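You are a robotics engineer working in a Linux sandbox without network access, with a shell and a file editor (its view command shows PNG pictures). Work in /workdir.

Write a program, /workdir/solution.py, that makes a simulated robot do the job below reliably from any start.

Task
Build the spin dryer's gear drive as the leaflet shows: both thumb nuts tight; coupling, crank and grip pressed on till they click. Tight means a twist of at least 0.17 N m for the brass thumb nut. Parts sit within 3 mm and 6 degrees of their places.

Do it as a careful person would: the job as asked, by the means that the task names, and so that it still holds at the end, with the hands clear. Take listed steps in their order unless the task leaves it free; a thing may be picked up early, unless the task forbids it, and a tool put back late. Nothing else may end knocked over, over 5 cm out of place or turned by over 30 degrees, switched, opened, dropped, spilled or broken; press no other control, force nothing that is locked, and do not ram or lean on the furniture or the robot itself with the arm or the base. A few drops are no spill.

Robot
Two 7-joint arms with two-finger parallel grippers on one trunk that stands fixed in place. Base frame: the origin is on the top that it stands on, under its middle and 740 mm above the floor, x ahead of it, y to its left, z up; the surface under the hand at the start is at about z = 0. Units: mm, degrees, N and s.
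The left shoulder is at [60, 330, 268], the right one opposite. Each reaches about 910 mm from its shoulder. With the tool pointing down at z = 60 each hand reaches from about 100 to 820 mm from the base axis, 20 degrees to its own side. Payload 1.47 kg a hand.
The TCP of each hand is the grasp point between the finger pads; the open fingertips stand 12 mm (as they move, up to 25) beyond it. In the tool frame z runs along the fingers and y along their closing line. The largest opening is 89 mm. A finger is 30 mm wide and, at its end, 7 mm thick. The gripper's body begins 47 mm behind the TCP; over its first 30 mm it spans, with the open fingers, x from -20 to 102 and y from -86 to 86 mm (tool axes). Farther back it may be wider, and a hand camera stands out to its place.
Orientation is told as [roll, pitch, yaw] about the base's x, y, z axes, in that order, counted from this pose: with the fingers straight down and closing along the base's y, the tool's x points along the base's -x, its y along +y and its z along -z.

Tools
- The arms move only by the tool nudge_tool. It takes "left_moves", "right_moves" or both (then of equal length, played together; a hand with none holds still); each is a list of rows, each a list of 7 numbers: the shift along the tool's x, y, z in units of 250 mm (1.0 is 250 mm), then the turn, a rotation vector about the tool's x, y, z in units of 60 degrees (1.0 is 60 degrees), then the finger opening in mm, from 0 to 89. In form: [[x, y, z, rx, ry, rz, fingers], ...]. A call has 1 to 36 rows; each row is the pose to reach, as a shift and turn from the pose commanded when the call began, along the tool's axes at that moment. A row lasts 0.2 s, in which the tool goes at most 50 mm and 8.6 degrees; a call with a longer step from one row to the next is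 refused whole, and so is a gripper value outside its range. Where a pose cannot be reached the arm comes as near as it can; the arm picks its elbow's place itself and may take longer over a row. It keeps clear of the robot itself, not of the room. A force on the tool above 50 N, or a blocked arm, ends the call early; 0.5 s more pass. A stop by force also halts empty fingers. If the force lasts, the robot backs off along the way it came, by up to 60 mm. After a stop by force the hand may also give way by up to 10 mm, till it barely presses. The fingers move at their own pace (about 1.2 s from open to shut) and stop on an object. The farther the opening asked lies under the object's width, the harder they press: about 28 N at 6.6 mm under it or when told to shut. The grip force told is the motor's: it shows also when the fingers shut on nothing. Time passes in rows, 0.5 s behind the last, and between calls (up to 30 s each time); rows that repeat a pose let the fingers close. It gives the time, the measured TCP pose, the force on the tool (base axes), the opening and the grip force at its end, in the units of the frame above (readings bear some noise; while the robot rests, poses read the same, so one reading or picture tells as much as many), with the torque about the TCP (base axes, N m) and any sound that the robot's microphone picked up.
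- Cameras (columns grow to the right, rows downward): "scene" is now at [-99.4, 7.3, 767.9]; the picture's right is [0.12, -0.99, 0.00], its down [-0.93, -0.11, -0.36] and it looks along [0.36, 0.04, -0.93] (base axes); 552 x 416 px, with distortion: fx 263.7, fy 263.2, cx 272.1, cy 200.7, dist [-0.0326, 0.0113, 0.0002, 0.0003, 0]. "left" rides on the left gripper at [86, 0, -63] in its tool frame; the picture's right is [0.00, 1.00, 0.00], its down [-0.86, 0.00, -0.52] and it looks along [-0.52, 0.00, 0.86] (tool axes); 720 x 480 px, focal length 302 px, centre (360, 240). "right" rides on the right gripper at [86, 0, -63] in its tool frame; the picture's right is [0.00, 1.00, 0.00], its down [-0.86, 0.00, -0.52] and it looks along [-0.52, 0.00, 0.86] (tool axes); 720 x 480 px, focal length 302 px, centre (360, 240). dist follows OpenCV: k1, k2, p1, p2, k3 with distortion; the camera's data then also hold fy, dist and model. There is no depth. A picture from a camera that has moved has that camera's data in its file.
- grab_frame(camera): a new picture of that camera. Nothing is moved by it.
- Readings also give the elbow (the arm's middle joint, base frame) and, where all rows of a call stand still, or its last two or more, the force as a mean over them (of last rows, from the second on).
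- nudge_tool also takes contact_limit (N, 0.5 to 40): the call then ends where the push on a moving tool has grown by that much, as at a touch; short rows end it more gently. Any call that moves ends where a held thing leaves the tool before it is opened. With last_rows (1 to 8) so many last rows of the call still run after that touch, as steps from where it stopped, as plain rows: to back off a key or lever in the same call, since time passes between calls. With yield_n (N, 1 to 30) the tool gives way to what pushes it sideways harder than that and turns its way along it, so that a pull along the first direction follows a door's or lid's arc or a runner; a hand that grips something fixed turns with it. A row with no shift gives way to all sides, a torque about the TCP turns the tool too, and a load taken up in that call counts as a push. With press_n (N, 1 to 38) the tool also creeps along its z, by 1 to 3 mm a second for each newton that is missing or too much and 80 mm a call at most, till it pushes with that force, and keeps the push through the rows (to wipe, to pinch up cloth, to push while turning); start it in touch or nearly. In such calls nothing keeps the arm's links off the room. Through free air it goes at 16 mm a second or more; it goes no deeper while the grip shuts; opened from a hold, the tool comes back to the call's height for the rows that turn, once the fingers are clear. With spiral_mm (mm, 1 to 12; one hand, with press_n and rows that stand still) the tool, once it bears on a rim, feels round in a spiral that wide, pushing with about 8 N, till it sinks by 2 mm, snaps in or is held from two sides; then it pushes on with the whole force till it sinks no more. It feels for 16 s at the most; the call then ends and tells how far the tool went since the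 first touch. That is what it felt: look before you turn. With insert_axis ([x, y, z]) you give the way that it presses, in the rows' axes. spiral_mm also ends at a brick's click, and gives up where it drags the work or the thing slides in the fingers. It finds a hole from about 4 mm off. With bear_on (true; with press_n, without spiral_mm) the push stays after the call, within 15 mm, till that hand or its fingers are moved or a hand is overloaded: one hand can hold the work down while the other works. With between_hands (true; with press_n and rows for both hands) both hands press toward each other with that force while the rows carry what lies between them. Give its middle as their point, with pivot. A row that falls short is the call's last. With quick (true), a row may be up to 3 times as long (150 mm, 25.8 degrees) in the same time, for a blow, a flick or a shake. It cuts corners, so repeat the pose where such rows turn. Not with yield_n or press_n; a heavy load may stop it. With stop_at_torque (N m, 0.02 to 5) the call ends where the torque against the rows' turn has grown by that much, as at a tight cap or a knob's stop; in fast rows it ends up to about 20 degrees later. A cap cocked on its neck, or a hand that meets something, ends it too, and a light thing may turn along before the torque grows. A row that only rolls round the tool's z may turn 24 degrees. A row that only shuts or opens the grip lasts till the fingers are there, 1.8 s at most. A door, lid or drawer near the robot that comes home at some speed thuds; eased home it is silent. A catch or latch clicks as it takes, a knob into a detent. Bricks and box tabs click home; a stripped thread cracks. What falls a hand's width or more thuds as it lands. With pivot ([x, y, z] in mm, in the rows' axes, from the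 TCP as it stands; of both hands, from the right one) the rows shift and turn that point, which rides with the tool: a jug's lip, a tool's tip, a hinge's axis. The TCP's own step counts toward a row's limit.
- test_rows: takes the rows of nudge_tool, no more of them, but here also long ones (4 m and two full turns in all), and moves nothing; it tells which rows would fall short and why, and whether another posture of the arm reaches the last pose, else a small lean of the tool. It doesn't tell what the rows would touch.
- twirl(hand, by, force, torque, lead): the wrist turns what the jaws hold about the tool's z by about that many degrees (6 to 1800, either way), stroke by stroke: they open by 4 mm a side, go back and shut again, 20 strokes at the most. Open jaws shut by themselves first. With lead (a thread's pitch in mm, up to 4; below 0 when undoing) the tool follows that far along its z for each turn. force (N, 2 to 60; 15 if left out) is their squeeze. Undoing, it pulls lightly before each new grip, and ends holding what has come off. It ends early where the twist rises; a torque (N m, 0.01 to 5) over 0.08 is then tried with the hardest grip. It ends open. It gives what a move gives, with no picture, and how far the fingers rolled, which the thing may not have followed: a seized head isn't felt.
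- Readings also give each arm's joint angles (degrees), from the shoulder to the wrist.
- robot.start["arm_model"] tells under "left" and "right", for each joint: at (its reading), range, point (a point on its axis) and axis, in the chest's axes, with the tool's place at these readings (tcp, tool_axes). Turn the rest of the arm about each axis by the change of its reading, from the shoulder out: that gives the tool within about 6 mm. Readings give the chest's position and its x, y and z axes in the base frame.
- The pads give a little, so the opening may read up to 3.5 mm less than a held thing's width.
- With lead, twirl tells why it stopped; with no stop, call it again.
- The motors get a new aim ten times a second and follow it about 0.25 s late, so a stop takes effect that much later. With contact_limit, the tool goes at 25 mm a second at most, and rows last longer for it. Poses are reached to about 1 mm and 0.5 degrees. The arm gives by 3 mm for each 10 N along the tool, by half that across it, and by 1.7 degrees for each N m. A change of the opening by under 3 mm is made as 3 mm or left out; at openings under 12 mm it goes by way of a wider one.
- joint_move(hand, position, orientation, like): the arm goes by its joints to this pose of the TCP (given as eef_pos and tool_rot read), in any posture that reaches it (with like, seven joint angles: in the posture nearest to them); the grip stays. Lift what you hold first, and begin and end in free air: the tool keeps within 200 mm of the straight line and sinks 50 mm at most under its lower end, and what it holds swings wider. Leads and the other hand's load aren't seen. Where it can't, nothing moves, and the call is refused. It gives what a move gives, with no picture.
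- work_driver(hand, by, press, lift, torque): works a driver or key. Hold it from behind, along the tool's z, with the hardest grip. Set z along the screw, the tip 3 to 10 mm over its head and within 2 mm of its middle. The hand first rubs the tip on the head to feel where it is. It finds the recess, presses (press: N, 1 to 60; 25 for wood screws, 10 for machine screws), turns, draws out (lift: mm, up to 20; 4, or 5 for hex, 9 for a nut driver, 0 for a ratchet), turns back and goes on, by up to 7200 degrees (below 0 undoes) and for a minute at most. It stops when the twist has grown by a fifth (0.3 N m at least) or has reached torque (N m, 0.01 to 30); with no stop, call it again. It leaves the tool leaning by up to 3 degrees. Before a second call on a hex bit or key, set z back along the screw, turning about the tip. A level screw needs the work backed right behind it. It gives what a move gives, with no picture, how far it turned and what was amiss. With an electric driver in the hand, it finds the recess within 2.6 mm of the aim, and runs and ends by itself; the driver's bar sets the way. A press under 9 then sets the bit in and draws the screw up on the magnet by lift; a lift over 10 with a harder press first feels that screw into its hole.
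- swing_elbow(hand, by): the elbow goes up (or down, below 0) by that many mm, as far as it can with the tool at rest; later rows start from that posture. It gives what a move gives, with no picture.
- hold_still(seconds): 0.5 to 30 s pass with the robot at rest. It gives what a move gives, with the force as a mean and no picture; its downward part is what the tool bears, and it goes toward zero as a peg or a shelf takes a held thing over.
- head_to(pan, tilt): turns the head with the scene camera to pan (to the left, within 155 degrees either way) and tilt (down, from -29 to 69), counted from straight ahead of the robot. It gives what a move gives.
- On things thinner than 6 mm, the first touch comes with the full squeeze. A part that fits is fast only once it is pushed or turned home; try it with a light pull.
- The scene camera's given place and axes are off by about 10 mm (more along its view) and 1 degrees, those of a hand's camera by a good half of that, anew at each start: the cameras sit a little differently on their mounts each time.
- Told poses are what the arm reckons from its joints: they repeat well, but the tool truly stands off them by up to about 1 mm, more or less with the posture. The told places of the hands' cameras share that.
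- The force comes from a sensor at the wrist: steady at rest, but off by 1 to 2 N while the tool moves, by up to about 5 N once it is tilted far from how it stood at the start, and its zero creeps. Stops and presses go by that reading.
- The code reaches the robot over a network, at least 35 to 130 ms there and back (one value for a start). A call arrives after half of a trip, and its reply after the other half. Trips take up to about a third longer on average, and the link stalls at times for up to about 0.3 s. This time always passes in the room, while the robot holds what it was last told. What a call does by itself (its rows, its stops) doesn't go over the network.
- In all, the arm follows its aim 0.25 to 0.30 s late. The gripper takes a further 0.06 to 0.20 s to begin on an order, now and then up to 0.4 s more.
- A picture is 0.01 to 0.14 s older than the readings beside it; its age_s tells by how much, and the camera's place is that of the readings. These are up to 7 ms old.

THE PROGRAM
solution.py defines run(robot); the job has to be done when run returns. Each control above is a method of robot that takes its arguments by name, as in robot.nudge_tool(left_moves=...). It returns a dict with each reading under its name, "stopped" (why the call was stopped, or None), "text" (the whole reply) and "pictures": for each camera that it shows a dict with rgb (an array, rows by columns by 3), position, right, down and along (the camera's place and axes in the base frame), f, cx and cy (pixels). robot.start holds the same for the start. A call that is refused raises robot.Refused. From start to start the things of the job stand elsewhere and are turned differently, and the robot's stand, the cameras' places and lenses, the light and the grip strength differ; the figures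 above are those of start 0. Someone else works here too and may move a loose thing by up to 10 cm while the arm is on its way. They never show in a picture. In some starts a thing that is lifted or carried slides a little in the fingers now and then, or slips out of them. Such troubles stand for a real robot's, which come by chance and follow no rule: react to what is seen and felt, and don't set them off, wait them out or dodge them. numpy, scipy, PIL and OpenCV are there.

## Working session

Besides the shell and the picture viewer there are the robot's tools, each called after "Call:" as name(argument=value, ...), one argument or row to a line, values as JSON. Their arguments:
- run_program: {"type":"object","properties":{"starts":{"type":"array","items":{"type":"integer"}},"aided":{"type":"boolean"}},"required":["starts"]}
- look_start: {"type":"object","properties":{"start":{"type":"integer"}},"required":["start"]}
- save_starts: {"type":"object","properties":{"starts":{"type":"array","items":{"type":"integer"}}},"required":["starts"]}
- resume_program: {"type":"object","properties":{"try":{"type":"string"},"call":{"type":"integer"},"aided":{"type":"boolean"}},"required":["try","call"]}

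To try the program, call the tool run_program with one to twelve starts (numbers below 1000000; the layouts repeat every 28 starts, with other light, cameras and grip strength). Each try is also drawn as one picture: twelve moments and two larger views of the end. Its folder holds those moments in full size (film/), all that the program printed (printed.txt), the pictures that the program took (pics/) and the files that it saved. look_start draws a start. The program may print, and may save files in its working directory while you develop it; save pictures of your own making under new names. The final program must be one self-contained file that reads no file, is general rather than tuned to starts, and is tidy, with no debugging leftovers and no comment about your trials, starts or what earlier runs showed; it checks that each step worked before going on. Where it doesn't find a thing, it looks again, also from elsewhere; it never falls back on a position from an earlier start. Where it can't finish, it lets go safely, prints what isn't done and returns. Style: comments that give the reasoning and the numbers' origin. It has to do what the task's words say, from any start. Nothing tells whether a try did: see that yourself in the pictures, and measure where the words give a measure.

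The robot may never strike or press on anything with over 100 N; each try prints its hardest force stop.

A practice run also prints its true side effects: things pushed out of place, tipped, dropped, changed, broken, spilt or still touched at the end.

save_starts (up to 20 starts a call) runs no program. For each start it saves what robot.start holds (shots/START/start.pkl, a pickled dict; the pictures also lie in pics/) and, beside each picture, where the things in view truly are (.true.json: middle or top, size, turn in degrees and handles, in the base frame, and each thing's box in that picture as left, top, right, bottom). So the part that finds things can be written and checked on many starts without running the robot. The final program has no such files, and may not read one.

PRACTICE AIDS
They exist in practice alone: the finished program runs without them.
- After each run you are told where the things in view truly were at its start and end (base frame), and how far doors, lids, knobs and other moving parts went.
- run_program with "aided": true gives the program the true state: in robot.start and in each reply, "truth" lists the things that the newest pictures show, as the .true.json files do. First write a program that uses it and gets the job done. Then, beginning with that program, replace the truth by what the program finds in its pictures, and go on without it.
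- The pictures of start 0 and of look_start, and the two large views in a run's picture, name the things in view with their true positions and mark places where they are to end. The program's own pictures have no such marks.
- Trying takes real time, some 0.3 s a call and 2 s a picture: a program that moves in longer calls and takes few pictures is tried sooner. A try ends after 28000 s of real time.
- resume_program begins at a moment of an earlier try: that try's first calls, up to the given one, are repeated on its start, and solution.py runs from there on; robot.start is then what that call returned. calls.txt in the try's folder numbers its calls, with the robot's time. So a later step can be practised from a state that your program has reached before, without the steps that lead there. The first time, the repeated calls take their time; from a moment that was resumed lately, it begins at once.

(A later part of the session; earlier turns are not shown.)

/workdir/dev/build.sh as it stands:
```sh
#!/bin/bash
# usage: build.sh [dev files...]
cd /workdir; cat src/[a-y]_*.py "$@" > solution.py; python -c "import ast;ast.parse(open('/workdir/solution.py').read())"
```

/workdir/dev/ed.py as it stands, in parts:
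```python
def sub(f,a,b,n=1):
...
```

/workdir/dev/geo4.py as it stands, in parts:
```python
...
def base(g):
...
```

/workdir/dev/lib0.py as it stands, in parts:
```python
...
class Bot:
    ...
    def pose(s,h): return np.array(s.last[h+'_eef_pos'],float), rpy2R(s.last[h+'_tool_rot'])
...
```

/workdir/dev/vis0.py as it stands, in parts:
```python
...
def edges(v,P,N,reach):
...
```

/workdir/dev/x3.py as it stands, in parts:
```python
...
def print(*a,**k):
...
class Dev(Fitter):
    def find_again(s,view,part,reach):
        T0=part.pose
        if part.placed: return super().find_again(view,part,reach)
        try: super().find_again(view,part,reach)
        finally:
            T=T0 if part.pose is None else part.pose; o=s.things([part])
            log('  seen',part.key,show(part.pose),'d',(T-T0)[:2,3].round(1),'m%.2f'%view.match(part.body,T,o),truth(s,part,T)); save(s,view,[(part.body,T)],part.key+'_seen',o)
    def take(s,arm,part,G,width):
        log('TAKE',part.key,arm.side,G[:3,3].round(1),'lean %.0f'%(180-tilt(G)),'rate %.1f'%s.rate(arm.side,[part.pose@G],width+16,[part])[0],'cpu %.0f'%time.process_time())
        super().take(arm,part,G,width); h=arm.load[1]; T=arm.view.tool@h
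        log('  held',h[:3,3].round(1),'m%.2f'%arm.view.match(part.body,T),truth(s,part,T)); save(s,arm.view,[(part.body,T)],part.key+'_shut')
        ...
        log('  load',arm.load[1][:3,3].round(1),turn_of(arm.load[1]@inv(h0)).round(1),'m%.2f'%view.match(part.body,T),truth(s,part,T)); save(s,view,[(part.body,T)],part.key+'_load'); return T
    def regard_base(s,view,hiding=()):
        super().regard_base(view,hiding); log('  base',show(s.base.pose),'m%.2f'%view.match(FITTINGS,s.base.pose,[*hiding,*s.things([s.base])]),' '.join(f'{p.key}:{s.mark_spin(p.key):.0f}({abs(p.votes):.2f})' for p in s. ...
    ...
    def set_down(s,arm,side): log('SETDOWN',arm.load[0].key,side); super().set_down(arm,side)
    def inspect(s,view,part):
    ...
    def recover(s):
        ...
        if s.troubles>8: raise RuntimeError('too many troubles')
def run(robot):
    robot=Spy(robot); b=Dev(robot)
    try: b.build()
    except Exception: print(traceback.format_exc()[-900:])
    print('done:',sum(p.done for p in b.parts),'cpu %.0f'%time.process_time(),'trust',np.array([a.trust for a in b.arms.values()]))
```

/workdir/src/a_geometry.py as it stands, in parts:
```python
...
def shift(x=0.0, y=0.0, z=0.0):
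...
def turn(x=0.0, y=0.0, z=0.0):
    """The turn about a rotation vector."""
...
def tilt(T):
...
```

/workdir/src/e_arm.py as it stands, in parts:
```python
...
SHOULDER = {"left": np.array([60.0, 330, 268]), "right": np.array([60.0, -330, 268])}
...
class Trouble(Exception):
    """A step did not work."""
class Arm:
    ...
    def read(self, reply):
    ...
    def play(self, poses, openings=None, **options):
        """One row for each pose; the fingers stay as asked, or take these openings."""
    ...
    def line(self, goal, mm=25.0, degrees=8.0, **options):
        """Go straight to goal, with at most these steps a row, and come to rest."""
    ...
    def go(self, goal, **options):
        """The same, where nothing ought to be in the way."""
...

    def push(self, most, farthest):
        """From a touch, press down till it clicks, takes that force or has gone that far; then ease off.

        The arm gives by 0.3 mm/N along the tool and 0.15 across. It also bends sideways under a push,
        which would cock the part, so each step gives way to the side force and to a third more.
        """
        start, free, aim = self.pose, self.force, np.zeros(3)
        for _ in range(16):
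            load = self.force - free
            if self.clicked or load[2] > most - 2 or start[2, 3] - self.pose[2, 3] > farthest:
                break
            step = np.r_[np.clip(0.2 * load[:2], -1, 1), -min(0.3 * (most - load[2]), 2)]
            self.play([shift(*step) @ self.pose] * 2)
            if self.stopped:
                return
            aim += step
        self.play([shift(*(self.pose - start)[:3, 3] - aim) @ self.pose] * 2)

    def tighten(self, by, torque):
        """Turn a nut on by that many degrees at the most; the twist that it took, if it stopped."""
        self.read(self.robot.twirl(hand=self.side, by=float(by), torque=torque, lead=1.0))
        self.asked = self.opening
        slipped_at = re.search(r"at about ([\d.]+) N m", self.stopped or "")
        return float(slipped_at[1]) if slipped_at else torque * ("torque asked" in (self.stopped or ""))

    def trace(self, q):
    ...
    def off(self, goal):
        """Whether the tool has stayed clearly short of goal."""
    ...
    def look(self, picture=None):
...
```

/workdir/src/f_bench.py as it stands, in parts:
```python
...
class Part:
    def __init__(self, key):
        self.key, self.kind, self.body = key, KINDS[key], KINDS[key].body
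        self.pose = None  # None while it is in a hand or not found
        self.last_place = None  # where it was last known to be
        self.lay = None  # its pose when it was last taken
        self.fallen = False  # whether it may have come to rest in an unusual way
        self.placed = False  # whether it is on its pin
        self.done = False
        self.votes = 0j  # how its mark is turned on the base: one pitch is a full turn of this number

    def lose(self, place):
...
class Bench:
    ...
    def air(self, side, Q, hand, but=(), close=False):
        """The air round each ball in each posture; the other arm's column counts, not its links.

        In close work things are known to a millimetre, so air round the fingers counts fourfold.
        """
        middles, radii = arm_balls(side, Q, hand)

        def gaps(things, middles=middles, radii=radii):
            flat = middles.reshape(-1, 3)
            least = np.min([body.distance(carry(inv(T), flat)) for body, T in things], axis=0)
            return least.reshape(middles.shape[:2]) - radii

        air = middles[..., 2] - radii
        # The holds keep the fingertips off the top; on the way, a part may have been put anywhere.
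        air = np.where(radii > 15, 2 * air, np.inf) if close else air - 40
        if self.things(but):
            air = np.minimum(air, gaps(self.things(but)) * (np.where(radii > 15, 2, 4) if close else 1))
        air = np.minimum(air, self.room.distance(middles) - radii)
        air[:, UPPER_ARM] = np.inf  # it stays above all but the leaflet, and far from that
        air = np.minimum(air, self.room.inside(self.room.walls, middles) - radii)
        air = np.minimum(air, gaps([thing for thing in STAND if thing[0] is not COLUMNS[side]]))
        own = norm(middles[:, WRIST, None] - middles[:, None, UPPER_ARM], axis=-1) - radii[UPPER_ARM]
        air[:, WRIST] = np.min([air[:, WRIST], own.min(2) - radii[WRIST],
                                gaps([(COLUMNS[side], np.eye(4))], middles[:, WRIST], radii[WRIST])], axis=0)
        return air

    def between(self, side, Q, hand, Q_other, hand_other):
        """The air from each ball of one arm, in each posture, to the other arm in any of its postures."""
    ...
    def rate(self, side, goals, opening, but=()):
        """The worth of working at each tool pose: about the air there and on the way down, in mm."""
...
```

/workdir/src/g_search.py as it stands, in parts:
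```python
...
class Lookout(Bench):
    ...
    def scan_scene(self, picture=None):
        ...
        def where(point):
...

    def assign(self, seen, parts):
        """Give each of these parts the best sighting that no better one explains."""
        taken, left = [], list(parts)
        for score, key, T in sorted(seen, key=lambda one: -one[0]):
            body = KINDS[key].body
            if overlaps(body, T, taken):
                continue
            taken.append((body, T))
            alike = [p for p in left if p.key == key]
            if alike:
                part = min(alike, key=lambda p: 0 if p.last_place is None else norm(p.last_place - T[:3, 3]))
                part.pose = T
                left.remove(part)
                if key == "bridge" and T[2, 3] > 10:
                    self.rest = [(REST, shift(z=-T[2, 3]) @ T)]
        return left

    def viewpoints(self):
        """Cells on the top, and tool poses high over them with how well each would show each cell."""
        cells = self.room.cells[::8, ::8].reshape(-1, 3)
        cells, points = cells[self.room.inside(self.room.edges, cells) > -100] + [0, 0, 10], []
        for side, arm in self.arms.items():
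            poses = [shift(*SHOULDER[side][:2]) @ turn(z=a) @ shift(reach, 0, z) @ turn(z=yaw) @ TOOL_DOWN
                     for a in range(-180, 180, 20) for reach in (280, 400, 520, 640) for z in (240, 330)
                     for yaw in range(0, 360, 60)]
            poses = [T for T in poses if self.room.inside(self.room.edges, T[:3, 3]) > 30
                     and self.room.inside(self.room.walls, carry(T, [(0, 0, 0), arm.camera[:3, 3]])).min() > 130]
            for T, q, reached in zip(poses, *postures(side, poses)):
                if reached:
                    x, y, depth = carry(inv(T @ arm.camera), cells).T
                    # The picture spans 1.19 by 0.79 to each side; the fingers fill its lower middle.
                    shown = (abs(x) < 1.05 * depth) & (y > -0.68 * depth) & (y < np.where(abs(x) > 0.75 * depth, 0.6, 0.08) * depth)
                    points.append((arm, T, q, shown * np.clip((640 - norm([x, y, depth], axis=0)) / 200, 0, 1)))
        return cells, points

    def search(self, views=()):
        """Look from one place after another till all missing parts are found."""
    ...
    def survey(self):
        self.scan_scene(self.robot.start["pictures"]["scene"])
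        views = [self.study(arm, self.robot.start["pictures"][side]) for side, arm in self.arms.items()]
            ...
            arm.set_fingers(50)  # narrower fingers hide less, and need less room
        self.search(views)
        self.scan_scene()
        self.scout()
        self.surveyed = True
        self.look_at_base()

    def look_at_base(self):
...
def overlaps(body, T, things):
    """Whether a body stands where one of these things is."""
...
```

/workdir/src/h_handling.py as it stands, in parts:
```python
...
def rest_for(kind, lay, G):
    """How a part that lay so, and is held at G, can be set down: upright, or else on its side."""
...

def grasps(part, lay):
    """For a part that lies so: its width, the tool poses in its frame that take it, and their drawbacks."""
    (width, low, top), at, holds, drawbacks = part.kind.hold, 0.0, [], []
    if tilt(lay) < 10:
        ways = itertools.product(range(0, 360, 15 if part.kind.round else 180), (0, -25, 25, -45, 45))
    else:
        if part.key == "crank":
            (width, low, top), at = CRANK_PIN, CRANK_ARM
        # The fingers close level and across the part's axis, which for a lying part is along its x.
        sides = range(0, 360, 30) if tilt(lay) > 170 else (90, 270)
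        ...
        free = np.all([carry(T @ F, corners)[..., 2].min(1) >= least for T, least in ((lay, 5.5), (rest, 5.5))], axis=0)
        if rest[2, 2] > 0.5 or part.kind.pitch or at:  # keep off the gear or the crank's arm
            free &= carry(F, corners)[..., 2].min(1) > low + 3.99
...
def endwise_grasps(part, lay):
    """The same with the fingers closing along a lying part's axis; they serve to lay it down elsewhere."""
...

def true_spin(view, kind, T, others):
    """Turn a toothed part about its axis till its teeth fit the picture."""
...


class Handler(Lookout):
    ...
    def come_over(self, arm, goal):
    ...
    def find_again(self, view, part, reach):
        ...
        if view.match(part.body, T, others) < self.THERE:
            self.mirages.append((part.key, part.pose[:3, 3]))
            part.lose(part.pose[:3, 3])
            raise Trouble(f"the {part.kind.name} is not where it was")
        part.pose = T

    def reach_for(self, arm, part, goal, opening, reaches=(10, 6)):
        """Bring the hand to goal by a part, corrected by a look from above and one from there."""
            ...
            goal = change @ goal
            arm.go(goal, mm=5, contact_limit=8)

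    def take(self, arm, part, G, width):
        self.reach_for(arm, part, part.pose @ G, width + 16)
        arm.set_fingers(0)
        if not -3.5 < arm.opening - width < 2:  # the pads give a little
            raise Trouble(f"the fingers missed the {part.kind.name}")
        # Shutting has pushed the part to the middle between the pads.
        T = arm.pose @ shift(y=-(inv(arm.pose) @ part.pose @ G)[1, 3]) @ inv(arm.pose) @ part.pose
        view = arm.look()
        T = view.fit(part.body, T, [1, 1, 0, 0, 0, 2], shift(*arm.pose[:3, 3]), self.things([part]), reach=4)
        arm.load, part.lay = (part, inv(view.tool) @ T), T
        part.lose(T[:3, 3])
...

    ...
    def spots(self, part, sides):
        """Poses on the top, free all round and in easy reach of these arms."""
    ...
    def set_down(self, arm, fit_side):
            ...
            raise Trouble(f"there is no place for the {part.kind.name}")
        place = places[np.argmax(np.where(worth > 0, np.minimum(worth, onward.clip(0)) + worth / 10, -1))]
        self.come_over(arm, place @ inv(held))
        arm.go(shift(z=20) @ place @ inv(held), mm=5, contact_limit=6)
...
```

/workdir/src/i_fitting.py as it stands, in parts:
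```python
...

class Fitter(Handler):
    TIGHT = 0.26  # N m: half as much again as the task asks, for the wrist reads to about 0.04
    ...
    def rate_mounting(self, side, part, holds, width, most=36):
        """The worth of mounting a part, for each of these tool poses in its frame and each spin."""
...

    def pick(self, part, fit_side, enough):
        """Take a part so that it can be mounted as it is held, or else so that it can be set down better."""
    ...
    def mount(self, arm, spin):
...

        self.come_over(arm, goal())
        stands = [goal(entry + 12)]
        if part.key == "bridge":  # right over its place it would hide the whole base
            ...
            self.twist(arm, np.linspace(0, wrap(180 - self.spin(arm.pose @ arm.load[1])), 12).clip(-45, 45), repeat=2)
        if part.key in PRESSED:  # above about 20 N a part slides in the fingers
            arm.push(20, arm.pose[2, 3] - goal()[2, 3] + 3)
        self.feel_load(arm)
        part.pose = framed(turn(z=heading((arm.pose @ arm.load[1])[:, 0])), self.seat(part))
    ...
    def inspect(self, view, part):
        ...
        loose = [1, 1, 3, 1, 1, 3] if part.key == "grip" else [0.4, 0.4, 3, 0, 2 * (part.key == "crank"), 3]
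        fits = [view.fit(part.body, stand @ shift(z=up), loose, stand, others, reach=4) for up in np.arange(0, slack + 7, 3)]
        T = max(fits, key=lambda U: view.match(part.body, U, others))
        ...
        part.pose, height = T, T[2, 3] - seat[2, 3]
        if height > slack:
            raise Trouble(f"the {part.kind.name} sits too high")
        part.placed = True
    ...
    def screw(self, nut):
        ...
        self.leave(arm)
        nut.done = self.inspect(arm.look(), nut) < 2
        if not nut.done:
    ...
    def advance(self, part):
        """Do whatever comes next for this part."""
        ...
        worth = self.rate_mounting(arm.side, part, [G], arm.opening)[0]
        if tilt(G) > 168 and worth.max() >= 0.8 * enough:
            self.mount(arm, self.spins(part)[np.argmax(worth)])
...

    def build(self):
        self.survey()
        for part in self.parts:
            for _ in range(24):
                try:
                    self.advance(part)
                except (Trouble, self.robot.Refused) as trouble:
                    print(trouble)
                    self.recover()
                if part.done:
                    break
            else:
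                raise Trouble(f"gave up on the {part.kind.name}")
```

```bash
cd /workdir && cat > /tmp/e.py <<'EOF'
exec(open('/workdir/dev/ed.py').read())
between('src/e_arm.py','    def push(','    def tighten','''    def push(self, most, farthest):
        """From a touch, press down with up to that force till it clicks or has gone that far; then ease off.

        The arm gives by 0.3 mm/N along the tool and 0.15 across. It also bends sideways under a push,
        which would cock the part, so each step gives way to the side force and to a third more.
        A held part is rocked about its foot as well: that takes the friction out of the fit, which
        is about half of the force needed.
        """
        start, free, aim = self.pose, self.force, np.zeros(3)
        for _ in range(18):
            load = self.force - free
            if self.clicked or start[2, 3] - self.pose[2, 3] > farthest or (load[2] > most - 2 and not self.load):
                break
            step = np.r_[np.clip(0.2 * load[:2], -1, 1), -min(0.3 * (most - load[2]), 2.5)]
            goal, rocking = shift(*step) @ self.pose, []
            if self.load and load[2] > most - 6:
                foot = shift(*self.load[1][:3, 3])
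                rocking = [goal @ foot @ turn(x=4 * np.sin(k * np.pi / 4)) @ inv(foot) for k in range(1, 16)]
            self.play(rocking + [goal] * 2)
            if self.stopped:
                return
            aim += step
        self.play([shift(*(self.pose - start)[:3, 3] - aim) @ self.pose] * 2)

''')
between('src/g_search.py','    def assign','    def viewpoints','''    def assign(self, seen, parts):
        """Give each of these parts its best sighting at a place of its own; return those that have none."""
        taken, left = [], list(parts)
        # The crank's hub by itself looks much like the spacer, so a larger thing counts for more.
        for _, key, T in sorted(seen, key=lambda one: -one[0] * KINDS[one[1]].body.radius ** 0.25):
            alike = [p for p in left if p.key == key]
            if alike and not overlaps(KINDS[key].body, T, taken):
                part = min(alike, key=lambda p: 0 if p.last_place is None else norm(p.last_place - T[:3, 3]))
                part.pose = T
                taken.append((part.body, T))
                left.remove(part)
                if key == "bridge" and T[2, 3] > 10:
                    self.rest = [(REST, shift(z=-T[2, 3]) @ T)]
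        return left

''')
sub('src/g_search.py','''        self.search(views)
        self.scan_scene()''','''        try:
            self.search(views)
        except Trouble:  # a missing part is looked for again when its turn comes
            if self.base.pose is None:
                self.search()
        self.scan_scene()''')
sub('src/f_bench.py','''        # The holds keep the fingertips off the top; on the way, a part may have been put anywhere.
        air = np.where(radii > 15, 2 * air, np.inf) if close else air - 40''','''        # At work the fingertips may all but touch the top; on the way, a part may have been put anywhere.
        air = np.where(radii > 15, 2, 50) * air if close else air - 40''')
sub('src/f_bench.py','''        self.done = False
''','''        self.done = False
        self.attempts = 0  # at mounting it, since it was last taken
''')
# grasps
sub('src/h_handling.py','''def grasps(part, lay):
    """For a part that lies so: its width, the tool poses in its frame that take it, and their drawbacks."""
    (width, low, top), at, holds, drawbacks = part.kind.hold, 0.0, [], []
    if tilt(lay) < 10:
        ways = itertools.product(range(0, 360, 15 if part.kind.round else 180), (0, -25, 25, -45, 45))
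    else:
        if part.key == "crank":
            (width, low, top), at = CRANK_PIN, CRANK_ARM
''','''def grasps(part, lay, by_pin=False):
    """For a part that lies so: its width, the tool poses in its frame that take it, and their drawbacks."""
    (width, low, top), at = (CRANK_PIN, CRANK_ARM) if by_pin else (part.kind.hold, 0.0)
    holds, drawbacks = [], []
    if tilt(lay) < 10:
        ways = itertools.product(range(0, 360, 15 if part.kind.round or by_pin else 180), (0, -25, 25, -45, 45))
    else:
''')
sub('src/h_handling.py','part.kind.pitch or at:','part.kind.pitch or by_pin:')
sub('src/h_handling.py','''def true_spin(''','''def all_grasps(part, cramped):
    """Every family of grasps for a part as it lies; where it is cramped, also with the pads' edges."""
    upright = tilt(part.pose) < 10
    families = [grasps(part, part.pose)] if upright or part.key != "crank" else []
    if part.key == "crank":
        families.append(grasps(part, part.pose, by_pin=True))
    if abs(tilt(part.pose) - 90) < 5:
        families.append(endwise_grasps(part, part.pose))
    return [(width, holds @ shift(aside), drawbacks + abs(aside) / 2)
            for width, holds, drawbacks in families if len(holds) for aside in ((0, -7, 7) if cramped else (0,))]


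def true_spin(''')
sub('src/h_handling.py','''            arm.go(goal, mm=5, contact_limit=8)

    def take(self, arm, part, G, width):
        self.reach_for(arm, part, part.pose @ G, width + 16)
''','''            arm.go(goal, mm=5, contact_limit=8)
        return goal

    def take(self, arm, part, G, width, opening):
        goal = self.reach_for(arm, part, part.pose @ G, opening)
''')
sub('src/h_handling.py','shift(y=-(inv(arm.pose) @ part.pose @ G)[1, 3])','shift(y=-(inv(arm.pose) @ goal)[1, 3])')
sub('src/h_handling.py','arm.load, part.lay = (part, inv(view.tool) @ T), T','arm.load, part.lay, part.attempts = (part, inv(view.tool) @ T), T, 0')
between('src/i_fitting.py','    def pick(','    def regard_base','''    def ways_to_take(self, part, fit_side, enough, cramped):
        """(merit, side, hold, width, opening): best such that it can be mounted as held, else set down better."""
        choices = []
        for (width, holds, drawbacks), side in itertools.product(all_grasps(part, cramped), self.arms):
            opening = width + (7 if cramped else 16)
            worth = self.rate(side, part.pose @ holds, opening, [part])
            far = norm(self.base.pose[:3, 3] - SHOULDER[side]) / 100  # the far arm has to push the other one aside
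            plumb = [k for k, G in enumerate(holds) if worth[k] >= enough and from_above(G, 5)]
            mounting = self.rate_mounting(side, part, holds[plumb], width, 6).max(1) if plumb else []
            choices += [(100 + min(worth[k], m, 14) + (worth[k] + m) / 20 - far, side, holds[k], width, opening)
                        for k, m in zip(plumb, mounting) if m >= enough]
            if any(choice[0] > 50 for choice in choices):
                continue
            places = self.spots(part, {side, fit_side})
            for k in [k for k in np.argsort(drawbacks - worth) if worth[k] > 0][:12]:
                goals = places @ rest_for(part.kind, part.pose, holds[k]) @ holds[k]
                setting = self.rate(side, goals, width + 16, [part]).max()
                if setting > 0:
                    choices.append((min(worth[k], setting, 18) - drawbacks[k] - far / 2, side, holds[k], width, opening))
        return choices

    def pick(self, part, fit_side, enough):
        choices = self.ways_to_take(part, fit_side, enough, False) or self.ways_to_take(part, fit_side, enough, True)
        if not choices:
            self.shunned.clear()
            self.doubt(part)
            raise Trouble(f"no hand can get at the {part.kind.name}")
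        _, side, *grasp = max(choices, key=lambda choice: choice[0])
        self.take(self.arms[side], part, *grasp)

''')
sub('src/i_fitting.py','''class Fitter(Handler):''','''def from_above(G, within):
    """Whether a hold is over the part's own axis and along it, as mounting needs."""
    return tilt(G) > 180 - within and norm(G[:2, 3]) < 25


class Fitter(Handler):''')
sub('src/h_handling.py','''            self.mirages.append((part.key, part.pose[:3, 3]))
            part.lose(part.pose[:3, 3])
            raise''','''            self.doubt(part)
            raise''')
sub('src/h_handling.py','''    def find_again(''','''    def doubt(self, part):
        """Have a part looked for anew."""
        self.mirages.append((part.key, part.pose[:3, 3]))
        part.lose(part.pose[:3, 3])

    def find_again(''')
sub('src/i_fitting.py','''        self.come_over(arm, goal())
''','''        part.attempts += 1
        self.come_over(arm, goal())
''')
sub('src/i_fitting.py','''# above about 20 N a part slides in the fingers
            arm.push(20, arm.pose[2, 3] - goal()[2, 3] + 3)
''','''# above about 22 N a part slides in the fingers
            arm.push(19, arm.pose[2, 3] - goal()[2, 3] + 3)
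        if part.key == "grip" and arm.clicked:  # feeling for the pin may have turned the crank
            aside = (inv(self.base.pose) @ arm.pose @ arm.load[1])[1, 3]
            arm.line(shift(*-aside * self.base.pose[:3, 1]) @ arm.pose, mm=1.5, contact_limit=4)
''')
sub('src/i_fitting.py','''        if height > slack:
''','''        if height > slack + 2.5:  # a picture from above tells a height to about that
''')
sub('src/i_fitting.py','np.arange(0, slack + 7, 3)','np.arange(0, slack + 10, 3)')
sub('src/i_fitting.py','self.inspect(arm.look(), nut) < 2','self.inspect(arm.look(), nut) < 3.5')
sub('src/i_fitting.py','if tilt(G) > 168 and worth.max() >= 0.8 * enough:','if from_above(G, 12) and worth.max() >= 0.6 * enough and part.attempts < 3:')
between('src/i_fitting.py','    def build(',None,'''    def build(self):
        self.survey()
        for part in self.parts:
            troubles = []
            for _ in range(30):
                try:
                    self.advance(part)
                except (Trouble, self.robot.Refused) as trouble:
                    print(trouble)
                    troubles.append(str(trouble))
                    self.recover()
                if part.done or any(troubles.count(one) > 4 for one in troubles):
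                    break
            if not part.done:
                raise Trouble(f"giving up on the {part.kind.name}")

    def let_go(self):
        """Leave nothing in the hands: failing a better place, a part goes back to where it was taken."""
        for arm in self.arms.values():
            for back in (False, False, True):
                try:
                    if arm.load:
                        self.put(arm, arm.load[0].lay) if back else self.set_down(arm, arm.side)
                except (Trouble, self.robot.Refused) as trouble:
                    print(trouble)
                    self.recover()
''')
sub('src/h_handling.py','''        place = places[np.argmax(np.where(worth > 0, np.minimum(worth, onward.clip(0)) + worth / 10, -1))]
''','''        self.put(arm, places[np.argmax(np.where(worth > 0, np.minimum(worth, onward.clip(0)) + worth / 10, -1))])

    def put(self, arm, place):
        part, held = arm.load
''')
open('/workdir/src/y_run.py','w').write('''

def run(robot):
    fitter = Fitter(robot)
    try:
        fitter.build()
    except (Trouble, robot.Refused) as trouble:
        print(trouble)
        fitter.let_go()
    undone = [part.kind.name for part in fitter.parts if not part.done]
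    print("Not done: " + ", ".join(undone) if undone else "The gear drive is built.")
''')
sub('dev/x3.py','def take(s,arm,part,G,width):','def take(s,arm,part,G,width,opening):')
sub('dev/x3.py','super().take(arm,part,G,width)','super().take(arm,part,G,width,opening)')
sub('dev/x3.py','[part.pose@G],width+16,[part])[0]','[part.pose@G],opening,[part])[0]')
EOF
python /tmp/e.py && cat dev/p4.py dev/p4.sh
```

```text
# kinematic dry run of the planner on all layouts
exec(open('/workdir/dev/dv.py').read()); exec(open('/workdir/dev/truth.py').read().split("if __name__")[0])
NAMES={'red pinion':'pinion','white double gear':'white','black spacer':'spacer','yellow crank gear':'yellow','silver bridge plate':'bridge','brass thumb nut':'nut','green coupling':'coupling','grey crank':'crank','black crank grip':'grip'}
B=pickle.load(open('/workdir/dev/bases.pkl','rb')); OUT=[]
def jm(s,q): s.joints=np.array(q); s.pose=frames(s.side,q)[2][0]; s.stopped=None; s.moves=getattr(s,'moves',0)+1
def play(s,poses,openings=None,**o):
    q,ok=postures(s.side,poses[-1]); q=q[0]; q[6]=s.joints[6]+wrap(q[6]-s.joints[6]); s.joints=q; s.pose=frames(s.side,q)[2][0]; s.stopped=None
    if openings: s.asked=s.opening=openings[-1]
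Arm.joint_move=jm; Arm.play=play; Arm.look=lambda s,p=None:None
class Mock(Fitter):
    def find_again(s,*a): pass
    def regard_load(s,*a): pass
    def take(s,arm,part,G,w):
        OUT.append('%s%.0f'%(arm.side[0],s.rate(arm.side,[part.pose@G],w+16,[part])[0])+('' if G[2,2]<-.99 else '/%.0f'%(180-tilt(G))))
        s.reach_for(arm,part,part.pose@G,w+16); arm.opening=w; arm.asked=0; arm.load=part,inv(G); part.lay=part.pose; part.lose(part.pose[:3,3]); s.leave(arm)
    def mount(s,arm,spin):
        part,h=arm.load; T=s.seat(part)@turn(z=spin); OUT.append('M%.0f'%s.rate(arm.side,[T@inv(h)],arm.opening+8)[0])
        s.come_over(arm,T@inv(h)); arm.go(T@inv(h)); arm.load=None; part.pose=T; part.placed=True; arm.set_fingers(arm.opening+8)
        if part.key=='nut': OUT.append('s%d'%np.ptp(s.free_rolls(arm,part,34)))
        s.leave(arm); part.done=True
    def search(s,*a): raise SystemError
for st in map(int,sys.argv[1:]):
    class R:
        class Refused(Exception): pass
    R.start=pickle.load(open(f'/workdir/shots/{st}/start.pkl','rb')); b=Mock(R); b.base.pose,edges,_,_=B[st]; c=b.room.cells
    b.room.height[Room.inside(edges,c)>0]=0; nuts=[5,6]
    for t in truth(st):
        k=NAMES.get(t['name']); F=shift(*t['centre'][:2])@turn(z=t['yaw']); L=carry(inv(F),c)
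        if 'leaflet' in t['name']: b.room.height=np.maximum(b.room.height,np.where((abs(L[...,0])<220)&(L[...,1]>-105),np.clip((L[...,1]+110)*3.5,0,280),0))
        elif 'bin' in t['name']: b.room.height[(abs(L[...,0])<70)&(abs(L[...,1])<100)]=170
        elif k:
            p=b.parts[nuts.pop()] if k=='nut' else b.part(k); K=KINDS[k]
            T=turn(z=t['yaw']+{'crank':180,'grip':90}.get(k,0))@K.rests[st%2 if k=='crank' else 0]; m=carry(T,K.body.middle)
            p.pose=shift(*(np.array(t['centre'][:2])-m[:2]))@T
            if k=='bridge': b.rest=[(REST,shift(z=-14)@p.pose)]
    b.room.height=b.room.height.astype(np.float32); b.chart(); OUT.clear(); t0=time.time()
    for a in b.arms.values(): a.opening=50
    for p in b.parts:
        OUT.append('|'+p.key[:2])
        if p.pose is None: p.pose=b.seat(p)@turn(z=b.spins(p)[0]); p.placed=True; continue
        for k in range(9):
            try: b.advance(p)
            except Trouble as e:
                if OUT[-1]!="[%s]"%str(e)[4:30]: OUT.append("[%s]"%str(e)[4:30])
                b.recover()
            if p.done: break
        else:
            OUT.append('FAIL'); p.pose=b.seat(p)@turn(z=b.spins(p)[0]); p.placed=True
            for a in b.arms.values(): a.load=None
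    print(st,' '.join(OUT),'%.0fs'%(time.time()-t0),flush=True)
#!/bin/bash
cd /workdir; export OMP_NUM_THREADS=1 OPENBLAS_NUM_THREADS=1
echo "$@" | tr ' ' '\n' | xargs -P2 -n1 timeout 200 python dev/p4.py 2>&1 | sort -n | cut -c1-330
```

```bash
cd /workdir && sed -i 's/def take(s,arm,part,G,w):/def take(s,arm,part,G,w,o):/; s/w+16/o/g' dev/p4.py && dev/p4.sh 0 1 5 9 && dev/build.sh dev/x_common.py dev/x3.py
```

```text
0 |pi l9 M11 |wh r26 M26 |sp r23 M15 |ye l20/25 r18 M26 |br r14 M26 |nu l16/25 r13 M16 s168 |nu r19 M15 s168 |co l15 M12 |cr l2/34 r14 M26 |gr r19/55 r15 M22 38s
1 |pi r16 M16 |wh r20 M18 |sp r22 M8 |ye l19 M11 |br r17 M20 |nu r16 M13 s168 |nu r12 M13 s168 |co r12 M23 |cr r14/55 r15 M25 |gr r26/55 r16 M26 24s
5 |pi r16 M15 |wh r16 M15 |sp l11 M9 |ye r16 M17 |br r16 M16 |nu r12 M12 s168 |nu r17 M10 s168 |co r23/25 r16 M16 |cr r26/55 r17 M18 |gr r26/104 r18/41 r17 M22 26s
9 |pi r19/25 r24 M12 |wh r14 M13 |sp r13 M8 |ye r18 M15 |br r15 M14 |nu r12 M11 s168 |nu l18/25 r16 M9 s168 |co r18 M14 |cr r21/62 r19 M16 |gr r15/69 r22 M21 29s
```

```bash
cd /workdir && rm -rf runs/00[0-8]_* runs/009_* runs/01[0-6]_* && (nohup bash -c 'for i in $(seq 1 120); do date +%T; free -m | sed -n 2p; ps -eo rss,pcpu,comm --sort=-rss | sed -n 2,4p | tr "\n" " "; echo; sleep 60; done' > /tmp/mem.log 2>&1 &) ; echo ok
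```

```text
ok
```

Call:
run_program(
  starts=[4,5,7,8,9,10,11,12],
  aided=true,
)

```text
start 4: the program ran to its end; ended at 874 s after 403 calls; force stops 0; side effects: none; picture: runs/025_start4/film.png
truly, at the start (base frame, mm): red pinion middle [446.0, 369.0, 28.0], turned 42.0 degrees; white double gear middle [231.0, 366.0, 16.0], turned 25.0 degrees; black spacer middle [290.0, 500.0, 7.0], turned 34.0 degrees; yellow crank gear middle [400.0, 487.0, 31.0], turned -23.0 degrees; silver bridge plate middle [463.0, -4.0, 18.0], turned -60.0 degrees; brass thumb nut middle [238.0, 120.0, 7.0], turned 34.0 degrees; brass thumb nut middle [214.0, -64.0, 7.0], turned 106.0 degrees; green coupling middle [389.0, 166.0, 8.0], turned 68.0 degrees; grey crank middle [206.0, 218.0, 11.0], turned 7.0 degrees; black crank grip middle [87.0, -112.0, 11.0], turned -95.0 degrees; yellow spares bin middle [425.0, 812.0, 35.0], turned -93.0 degrees; bridge rest middle [464.0, -6.0, 7.0], turned -60.0 degrees; gear drive leaflet middle [640.0, 313.0, 133.0], turned -87.0 degrees
truly, at the end (base frame, mm): red pinion middle [318.0, 220.0, 40.0], turned -167.0 degrees; white double gear middle [320.0, 253.0, 28.0], turned 1.0 degrees; yellow crank gear middle [324.0, 290.0, 54.0], turned -108.0 degrees; silver bridge plate middle [321.0, 260.0, 49.0], turned -96.0 degrees; brass thumb nut middle [330.0, 347.0, 59.0], turned 138.0 degrees; brass thumb nut middle [313.0, 172.0, 58.0], turned -103.0 degrees; green coupling middle [318.0, 220.0, 68.0], turned -161.0 degrees; grey crank middle [331.0, 321.0, 92.0], turned -104.0 degrees; black crank grip middle [339.0, 353.0, 103.0], turned 121.0 degrees; gear drive leaflet middle [640.0, 313.0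, 133.0], turned -87.0 degrees; bridge rest middle [465.0, -6.0, 7.0], turned -60.0 degrees; yellow spares bin middle [547.0, -315.0, 35.0], turned -95.0 degrees
the right arm finds no free way
the black crank grip is turned otherwise than it seemed
the right arm finds no free way
done: 10 cpu 67 trust [0.93 0.87]

start 5: the program ran to its end; ended at 780 s after 369 calls; force stops 0; side effects: none; picture: runs/025_start5/film.png
truly, at the start (base frame, mm): red pinion middle [438.0, -415.0, 28.0], turned -49.0 degrees; white double gear middle [300.0, -89.0, 16.0], turned -114.0 degrees; black spacer middle [146.0, -248.0, 7.0], turned 68.0 degrees; yellow crank gear middle [150.0, -18.0, 31.0], turned 109.0 degrees; silver bridge plate middle [354.0, -552.0, 18.0], turned -95.0 degrees; brass thumb nut middle [440.0, -124.0, 7.0], turned -138.0 degrees; brass thumb nut middle [259.0, -549.0, 7.0], turned 97.0 degrees; green coupling middle [257.0, -440.0, 8.0], turned 117.0 degrees; grey crank middle [277.0, -191.0, 11.0], turned 1.0 degrees; black crank grip middle [389.0, -366.0, 11.0], turned 173.0 degrees
truly, at the end (base frame, mm): red pinion middle [321.0, -341.0, 40.0], turned 10.0 degrees; white double gear middle [321.0, -307.0, 28.0], turned -108.0 degrees; yellow crank gear middle [321.0, -270.0, 54.0], turned -153.0 degrees; silver bridge plate middle [321.0, -300.0, 48.0], turned -90.0 degrees; brass thumb nut middle [321.0, -213.0, 58.0], turned 172.0 degrees; brass thumb nut middle [321.0, -389.0, 58.0], turned -50.0 degrees; green coupling middle [321.0, -341.0, 67.0], turned 45.0 degrees; grey crank middle [320.0, -238.0, 92.0], turned -89.0 degrees; black crank grip middle [389.0, -366.0, 11.0], turned 173.0 degrees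; gear drive leaflet middle [617.0, -417.0, 133.0], turned -96.0 degrees; bridge rest middle [354.0, -554.0, 7.0], turned -95.0 degrees; yellow spares bin middle [588.0, 251.0, 35.0], turned -92.0 degrees
the right arm finds no free way
the right arm finds no free way
the black crank grip is turned otherwise than it seemed
the black crank grip is turned otherwise than it seemed
the black crank grip is turned otherwise than it seemed
the black crank grip is turned otherwise than it seemed
the black crank grip is turned otherwise than it seemed
Traceback (most recent call last):
  File "solution.py", line 1899, in run
    try: b.build()
         ~~~~~~~^^
  File "solution.py", line 1760, in build
    raise Trouble(f"giving up on the {part.kind.name}")
<run_path>.Trouble: giving up on the black crank grip

done: 9 cpu 65 trust [0.93 0.94]

start 7: the program ran to its end; ended at 226 s after 108 calls; force stops 0; side effects: none; picture: runs/025_start7/film.png
truly, at the start (base frame, mm): red pinion middle [453.0, -376.0, 28.0], turned 99.0 degrees; white double gear middle [187.0, -297.0, 16.0], turned 117.0 degrees; black spacer middle [256.0, -160.0, 7.0], turned 86.0 degrees; yellow crank gear middle [332.0, -124.0, 31.0], turned 112.0 degrees; silver bridge plate middle [352.0, -523.0, 18.0], turned -81.0 degrees; brass thumb nut middle [440.0, -297.0, 7.0], turned 103.0 degrees; brass thumb nut middle [227.0, -487.0, 7.0], turned -173.0 degrees; green coupling middle [387.0, -653.0, 8.0], turned -91.0 degrees; grey crank middle [217.0, -414.0, 11.0], turned 173.0 degrees; black crank grip middle [128.0, -476.0, 11.0], turned 50.0 degrees; yellow spares bin middle [543.0, 266.0, 35.0], turned -88.0 degrees
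truly, at the end (base frame, mm): red pinion middle [316.0, -342.0, 40.0], turned 33.0 degrees; white double gear middle [314.0, -309.0, 28.0], turned -155.0 degrees; black spacer middle [255.0, 184.0, 9.0], turned 78.0 degrees; yellow crank gear middle [332.0, -124.0, 31.0], turned 112.0 degrees; silver bridge plate middle [352.0, -523.0, 18.0], turned -81.0 degrees; brass thumb nut middle [440.0, -297.0, 7.0], turned 103.0 degrees; brass thumb nut middle [227.0, -487.0, 7.0], turned -173.0 degrees; green coupling middle [387.0, -653.0, 8.0], turned -91.0 degrees; grey crank middle [217.0, -414.0, 11.0], turned 173.0 degrees; black crank grip middle [128.0, -476.0, 11.0], turned 50.0 degrees; yellow spares bin middle [543.0, 266.0, 35.0], turned -88.0 degrees
the white double gear is not where it was
the white double gear is not where it was
the right arm did not get there: stopped (right hand): the held thing left the tool; the commanded pose is now the measured one
the black spacer slipped out of the fingers
no hand can get at the black spacer
Traceback (most recent call last):
  File "solution.py", line 1899, in run
    try: b.build()
         ~~~~~~~^^
  File "solution.py", line 1752, in build
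    self.advance(part)
    ~~~~~~~~~~~~^^^^^^
  File "solution.py", line 1727, in advance
    return self.search([self.study(one) for one in self.arms.values()
           ~~~~~~~~~~~^^^^^^^^^^^^^^^^^^^^^^^^^^^^^^^^^^^^^^^^^^^^^^^
  File "solution.py", line 1891, in search
    if s.searches>4: raise RuntimeError('too many searches')
                     ^^^^^^^^^^^^^^^^^^^^^^^^^^^^^^^^^^^^^^^
RuntimeError: too many searches

done: 2 cpu 45 trust [0.86 0.96]

start 8: the program ran to its end; ended at 494 s after 271 calls; force stops 0; side effects: none; picture: runs/025_start8/film.png
truly, at the start (base frame, mm): red pinion middle [315.0, -53.0, 28.0], turned 169.0 degrees; white double gear middle [163.0, -172.0, 16.0], turned -6.0 degrees; black spacer middle [259.0, -133.0, 7.0], turned -90.0 degrees; yellow crank gear middle [209.0, -9.0, 31.0], turned 87.0 degrees; silver bridge plate middle [425.0, -512.0, 18.0], turned -79.0 degrees; brass thumb nut middle [438.0, -217.0, 7.0], turned 67.0 degrees; brass thumb nut middle [220.0, -275.0, 7.0], turned -42.0 degrees; green coupling middle [504.0, -490.0, 8.0], turned -13.0 degrees; grey crank middle [209.0, -444.0, 11.0], turned 45.0 degrees; black crank grip middle [259.0, -337.0, 11.0], turned 123.0 degrees; bridge rest middle [426.0, -514.0, 7.0], turned -79.0 degrees; gear drive leaflet middle [645.0, -299.0, 133.0], turned -84.0 degrees; yellow spares bin middle [501.0, -819.0, 35.0], turned -84.0 degrees
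truly, at the end (base frame, mm): red pinion middle [340.0, -310.0, 40.0], turned 131.0 degrees; white double gear middle [333.0, -277.0, 28.0], turned 56.0 degrees; black spacer middle [326.0, -242.0, 17.0], turned -48.0 degrees; yellow crank gear middle [327.0, -242.0, 54.0], turned 37.0 degrees; silver bridge plate middle [333.0, -272.0, 49.0], turned -79.0 degrees; brass thumb nut middle [438.0, -217.0, 7.0], turned 67.0 degrees; brass thumb nut middle [220.0, -275.0, 7.0], turned -42.0 degrees; green coupling middle [504.0, -490.0, 8.0], turned -13.0 degrees; grey crank middle [209.0, -444.0, 11.0], turned 45.0 degrees; black crank grip middle [259.0, -337.0, 11.0], turned 123.0 degrees; bridge rest middle [426.0, -514.0, 7.0], turned -79.0 degrees; gear drive leaflet middle [645.0, -299.0, 133.0], turned -84.0 degrees; yellow spares bin middle [490.0, 321.0, 35.0], turned -81.0 degrees; yellow spares bin middle [501.0, -819.0, 35.0], turned -84.0 degrees; yellow spares bin middle [273.0, 288.0, 35.0], turned -76.0 degrees
the silver bridge plate slipped out of the fingers
not found: silver bridge plate
not found: silver bridge plate
not found: silver bridge plate
Traceback (most recent call last):
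  File "solution.py", line 1899, in run
    try: b.build()
         ~~~~~~~^^
  File "solution.py", line 1752, in build
    self.advance(part)
    ~~~~~~~~~~~~^^^^^^
  File "solution.py", line 1727, in advance
    return self.search([self.study(one) for one in self.arms.values()
           ~~~~~~~~~~~^^^^^^^^^^^^^^^^^^^^^^^^^^^^^^^^^^^^^^^^^^^^^^^
  File "solution.py", line 1891, in search
    if s.searches>4: raise RuntimeError('too many searches')
                     ^^^^^^^^^^^^^^^^^^^^^^^^^^^^^^^^^^^^^^^
RuntimeError: too many searches

done: 4 cpu 76 trust [0.96 0.93]

start 9: the program ran to its end; ended at 280 s after 145 calls; force stops 0; side effects: none; picture: runs/025_start9/film.png
truly, at the start (base frame, mm): red pinion middle [262.0, -372.0, 28.0], turned -16.0 degrees; white double gear middle [154.0, -92.0, 16.0], turned -147.0 degrees; black spacer middle [399.0, -270.0, 7.0], turned 6.0 degrees; yellow crank gear middle [321.0, -51.0, 31.0], turned -40.0 degrees; silver bridge plate middle [345.0, -508.0, 18.0], turned -83.0 degrees; brass thumb nut middle [218.0, -322.0, 7.0], turned 52.0 degrees; brass thumb nut middle [251.0, -552.0, 7.0], turned 134.0 degrees; green coupling middle [370.0, -656.0, 8.0], turned 66.0 degrees; grey crank middle [188.0, -406.0, 11.0], turned -138.0 degrees; black crank grip middle [398.0, -346.0, 11.0], turned 108.0 degrees; gear drive leaflet middle [599.0, -296.0, 133.0], turned -74.0 degrees; yellow spares bin middle [516.0, 303.0, 35.0], turned -86.0 degrees
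truly, at the end (base frame, mm): 
the white double gear is not where it was
the right arm did not get there: stopped (right hand): the held thing left the tool; the commanded pose is now the measured one
the silver bridge plate slipped out of the fingers
no hand can get at the silver bridge plate
no hand can get at the silver bridge plate
Traceback (most recent call last):
  File "solution.py", line 1899, in run
    try: b.build()
         ~~~~~~~^^
  File "solution.py", line 1752, in build
    self.advance(part)
    ~~~~~~~~~~~~^^^^^^
  File "solution.py", line 1727, in advance
    return self.search([self.study(one) for one in self.arms.values()
           ~~~~~~~~~~~^^^^^^^^^^^^^^^^^^^^^^^^^^^^^^^^^^^^^^^^^^^^^^^
  File "solution.py", line 1891, in search
    if s.searches>4: raise RuntimeError('too many searches')
                     ^^^^^^^^^^^^^^^^^^^^^^^^^^^^^^^^^^^^^^^
RuntimeError: too many searches

done: 4 cpu 41 trust [0.94 0.95]

start 10: the program ran to its end; ended at 822 s after 368 calls; force stops 0; side effects: none; picture: runs/025_start10/film.png
truly, at the start (base frame, mm): red pinion middle [210.0, 269.0, 28.0], turned -87.0 degrees; white double gear middle [345.0, 128.0, 16.0], turned -82.0 degrees; black spacer middle [218.0, -164.0, 7.0], turned -145.0 degrees; yellow crank gear middle [202.0, 201.0, 31.0], turned 18.0 degrees; silver bridge plate middle [252.0, -290.0, 18.0], turned -96.0 degrees; brass thumb nut middle [391.0, -108.0, 7.0], turned 70.0 degrees; brass thumb nut middle [138.0, 116.0, 7.0], turned 87.0 degrees; green coupling middle [164.0, -370.0, 8.0], turned 168.0 degrees; grey crank middle [59.0, -114.0, 11.0], turned -26.0 degrees; black crank grip middle [152.0, 60.0, 11.0], turned -115.0 degrees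; gear drive leaflet middle [545.0, -105.0, 133.0], turned -104.0 degrees; bridge rest middle [252.0, -292.0, 7.0], turned -96.0 degrees
truly, at the end (base frame, mm): red pinion middle [224.0, -53.0, 40.0], turned -144.0 degrees; white double gear middle [229.0, -19.0, 28.0], turned -169.0 degrees; yellow crank gear middle [234.0, 17.0, 54.0], turned 165.0 degrees; silver bridge plate middle [231.0, -13.0, 48.0], turned -98.0 degrees; brass thumb nut middle [242.0, 74.0, 58.0], turned -72.0 degrees; brass thumb nut middle [218.0, -100.0, 58.0], turned -89.0 degrees; green coupling middle [164.0, -370.0, 8.0], turned 168.0 degrees; grey crank middle [59.0, -114.0, 11.0], turned -26.0 degrees; black crank grip middle [152.0, 60.0, 11.0], turned -115.0 degrees; bridge rest middle [252.0, -292.0, 7.0], turned -95.0 degrees; yellow spares bin middle [210.0, -586.0, 35.0], turned -103.0 degrees; gear drive leaflet middle [545.0, -105.0, 133.0], turned -104.0 degrees; yellow spares bin middle [431.0, -597.0, 35.0], turned -97.0 degrees
the yellow crank gear is not where it was
the left hand did not get there: None
the left hand did not get there: None
the left hand did not get there: None
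the left hand did not get there: None
the left hand did not get there: None
Traceback (most recent call last):
  File "solution.py", line 1899, in run
    try: b.build()
         ~~~~~~~^^
  File "solution.py", line 1760, in build
    raise Trouble(f"giving up on the {part.kind.name}")
<run_path>.Trouble: giving up on the green coupling

done: 7 cpu 72 trust [0.92 0.95]

start 11: the program ran to its end; ended at 1075 s after 426 calls; force stops 0; side effects: wg grip is still touched; picture: runs/025_start11/film.png
truly, at the start (base frame, mm): red pinion middle [382.0, -377.0, 28.0], turned -57.0 degrees; white double gear middle [175.0, -173.0, 16.0], turned -175.0 degrees; black spacer middle [273.0, -127.0, 7.0], turned -138.0 degrees; yellow crank gear middle [334.0, -28.0, 31.0], turned 134.0 degrees; silver bridge plate middle [316.0, -519.0, 18.0], turned -87.0 degrees; brass thumb nut middle [384.0, -218.0, 7.0], turned -153.0 degrees; brass thumb nut middle [190.0, -393.0, 7.0], turned 21.0 degrees; green coupling middle [205.0, -546.0, 8.0], turned 32.0 degrees; grey crank middle [30.0, -546.0, 11.0], turned 47.0 degrees; black crank grip middle [417.0, -299.0, 11.0], turned -118.0 degrees; gear drive leaflet middle [590.0, -194.0, 133.0], turned -95.0 degrees
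truly, at the end (base frame, mm): red pinion middle [297.0, -310.0, 40.0], turned -32.0 degrees; white double gear middle [294.0, -277.0, 28.0], turned -172.0 degrees; yellow crank gear middle [291.0, -239.0, 54.0], turned -85.0 degrees; silver bridge plate middle [294.0, -269.0, 48.0], turned -85.0 degrees; brass thumb nut middle [300.0, -358.0, 58.0], turned 107.0 degrees; brass thumb nut middle [286.0, -182.0, 58.0], turned -170.0 degrees; green coupling middle [297.0, -310.0, 68.0], turned -33.0 degrees; grey crank middle [288.0, -207.0, 92.0], turned -85.0 degrees; black crank grip middle [280.0, -173.0, 181.0], turned 58.0 degrees; gear drive leaflet middle [590.0, -194.0, 133.0], turned -95.0 degrees; bridge rest middle [316.0, -522.0, 7.0], turned -87.0 degrees
the left hand did not get there: None
the brass thumb nut is not where it was
the black crank grip won't go on
the black crank grip won't go on
the black crank grip won't go on
the black crank grip won't go on
the black crank grip won't go on
Traceback (most recent call last):
  File "solution.py", line 1899, in run
    try: b.build()
         ~~~~~~~^^
  File "solution.py", line 1760, in build
    raise Trouble(f"giving up on the {part.kind.name}")
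<run_path>.Trouble: giving up on the black crank grip

done: 9 cpu 69 trust [0.95 0.93]

start 12: the program ran to its end; ended at 1128 s after 443 calls; force stops 0; side effects: wg grip is still touched; picture: runs/025_start12/film.png
truly, at the start (base frame, mm): red pinion middle [225.0, -163.0, 28.0], turned -145.0 degrees; white double gear middle [337.0, -106.0, 16.0], turned 156.0 degrees; black spacer middle [408.0, -216.0, 7.0], turned -13.0 degrees; yellow crank gear middle [212.0, -26.0, 31.0], turned -113.0 degrees; silver bridge plate middle [356.0, -493.0, 18.0], turned -88.0 degrees; brass thumb nut middle [421.0, -267.0, 7.0], turned 1.0 degrees; green coupling middle [388.0, -351.0, 8.0], turned 143.0 degrees; grey crank middle [206.0, -544.0, 11.0], turned -48.0 degrees; black crank grip middle [152.0, -190.0, 11.0], turned 122.0 degrees; bridge rest middle [356.0, -496.0, 7.0], turned -88.0 degrees; gear drive leaflet middle [585.0, -284.0, 133.0], turned -99.0 degrees
truly, at the end (base frame, mm): red pinion middle [295.0, -309.0, 40.0], turned 52.0 degrees; white double gear middle [299.0, -276.0, 28.0], turned -17.0 degrees; yellow crank gear middle [305.0, -239.0, 54.0], turned 25.0 degrees; silver bridge plate middle [301.0, -270.0, 48.0], turned -98.0 degrees; brass thumb nut middle [313.0, -183.0, 59.0], turned 64.0 degrees; brass thumb nut middle [288.0, -357.0, 58.0], turned 85.0 degrees; green coupling middle [295.0, -309.0, 68.0], turned 132.0 degrees; grey crank middle [310.0, -208.0, 92.0], turned -99.0 degrees; black crank grip middle [317.0, -171.0, 182.0], turned -141.0 degrees; gear drive leaflet middle [585.0, -284.0, 133.0], turned -99.0 degrees; yellow spares bin middle [647.0, 236.0, 35.0], turned -100.0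 degrees; bridge rest middle [357.0, -496.0, 7.0], turned -88.0 degrees; yellow spares bin middle [431.0, 277.0, 35.0], turned -95.0 degrees
the black spacer is not where it was
the black crank grip won't go on
the black crank grip won't go on
the black crank grip won't go on
the black crank grip won't go on
the black crank grip won't go on
Traceback (most recent call last):
  File "solution.py", line 1899, in run
    try: b.build()
         ~~~~~~~^^
  File "solution.py", line 1760, in build
    raise Trouble(f"giving up on the {part.kind.name}")
<run_path>.Trouble: giving up on the black crank grip

done: 9 cpu 77 trust [0.92 0.94]
```

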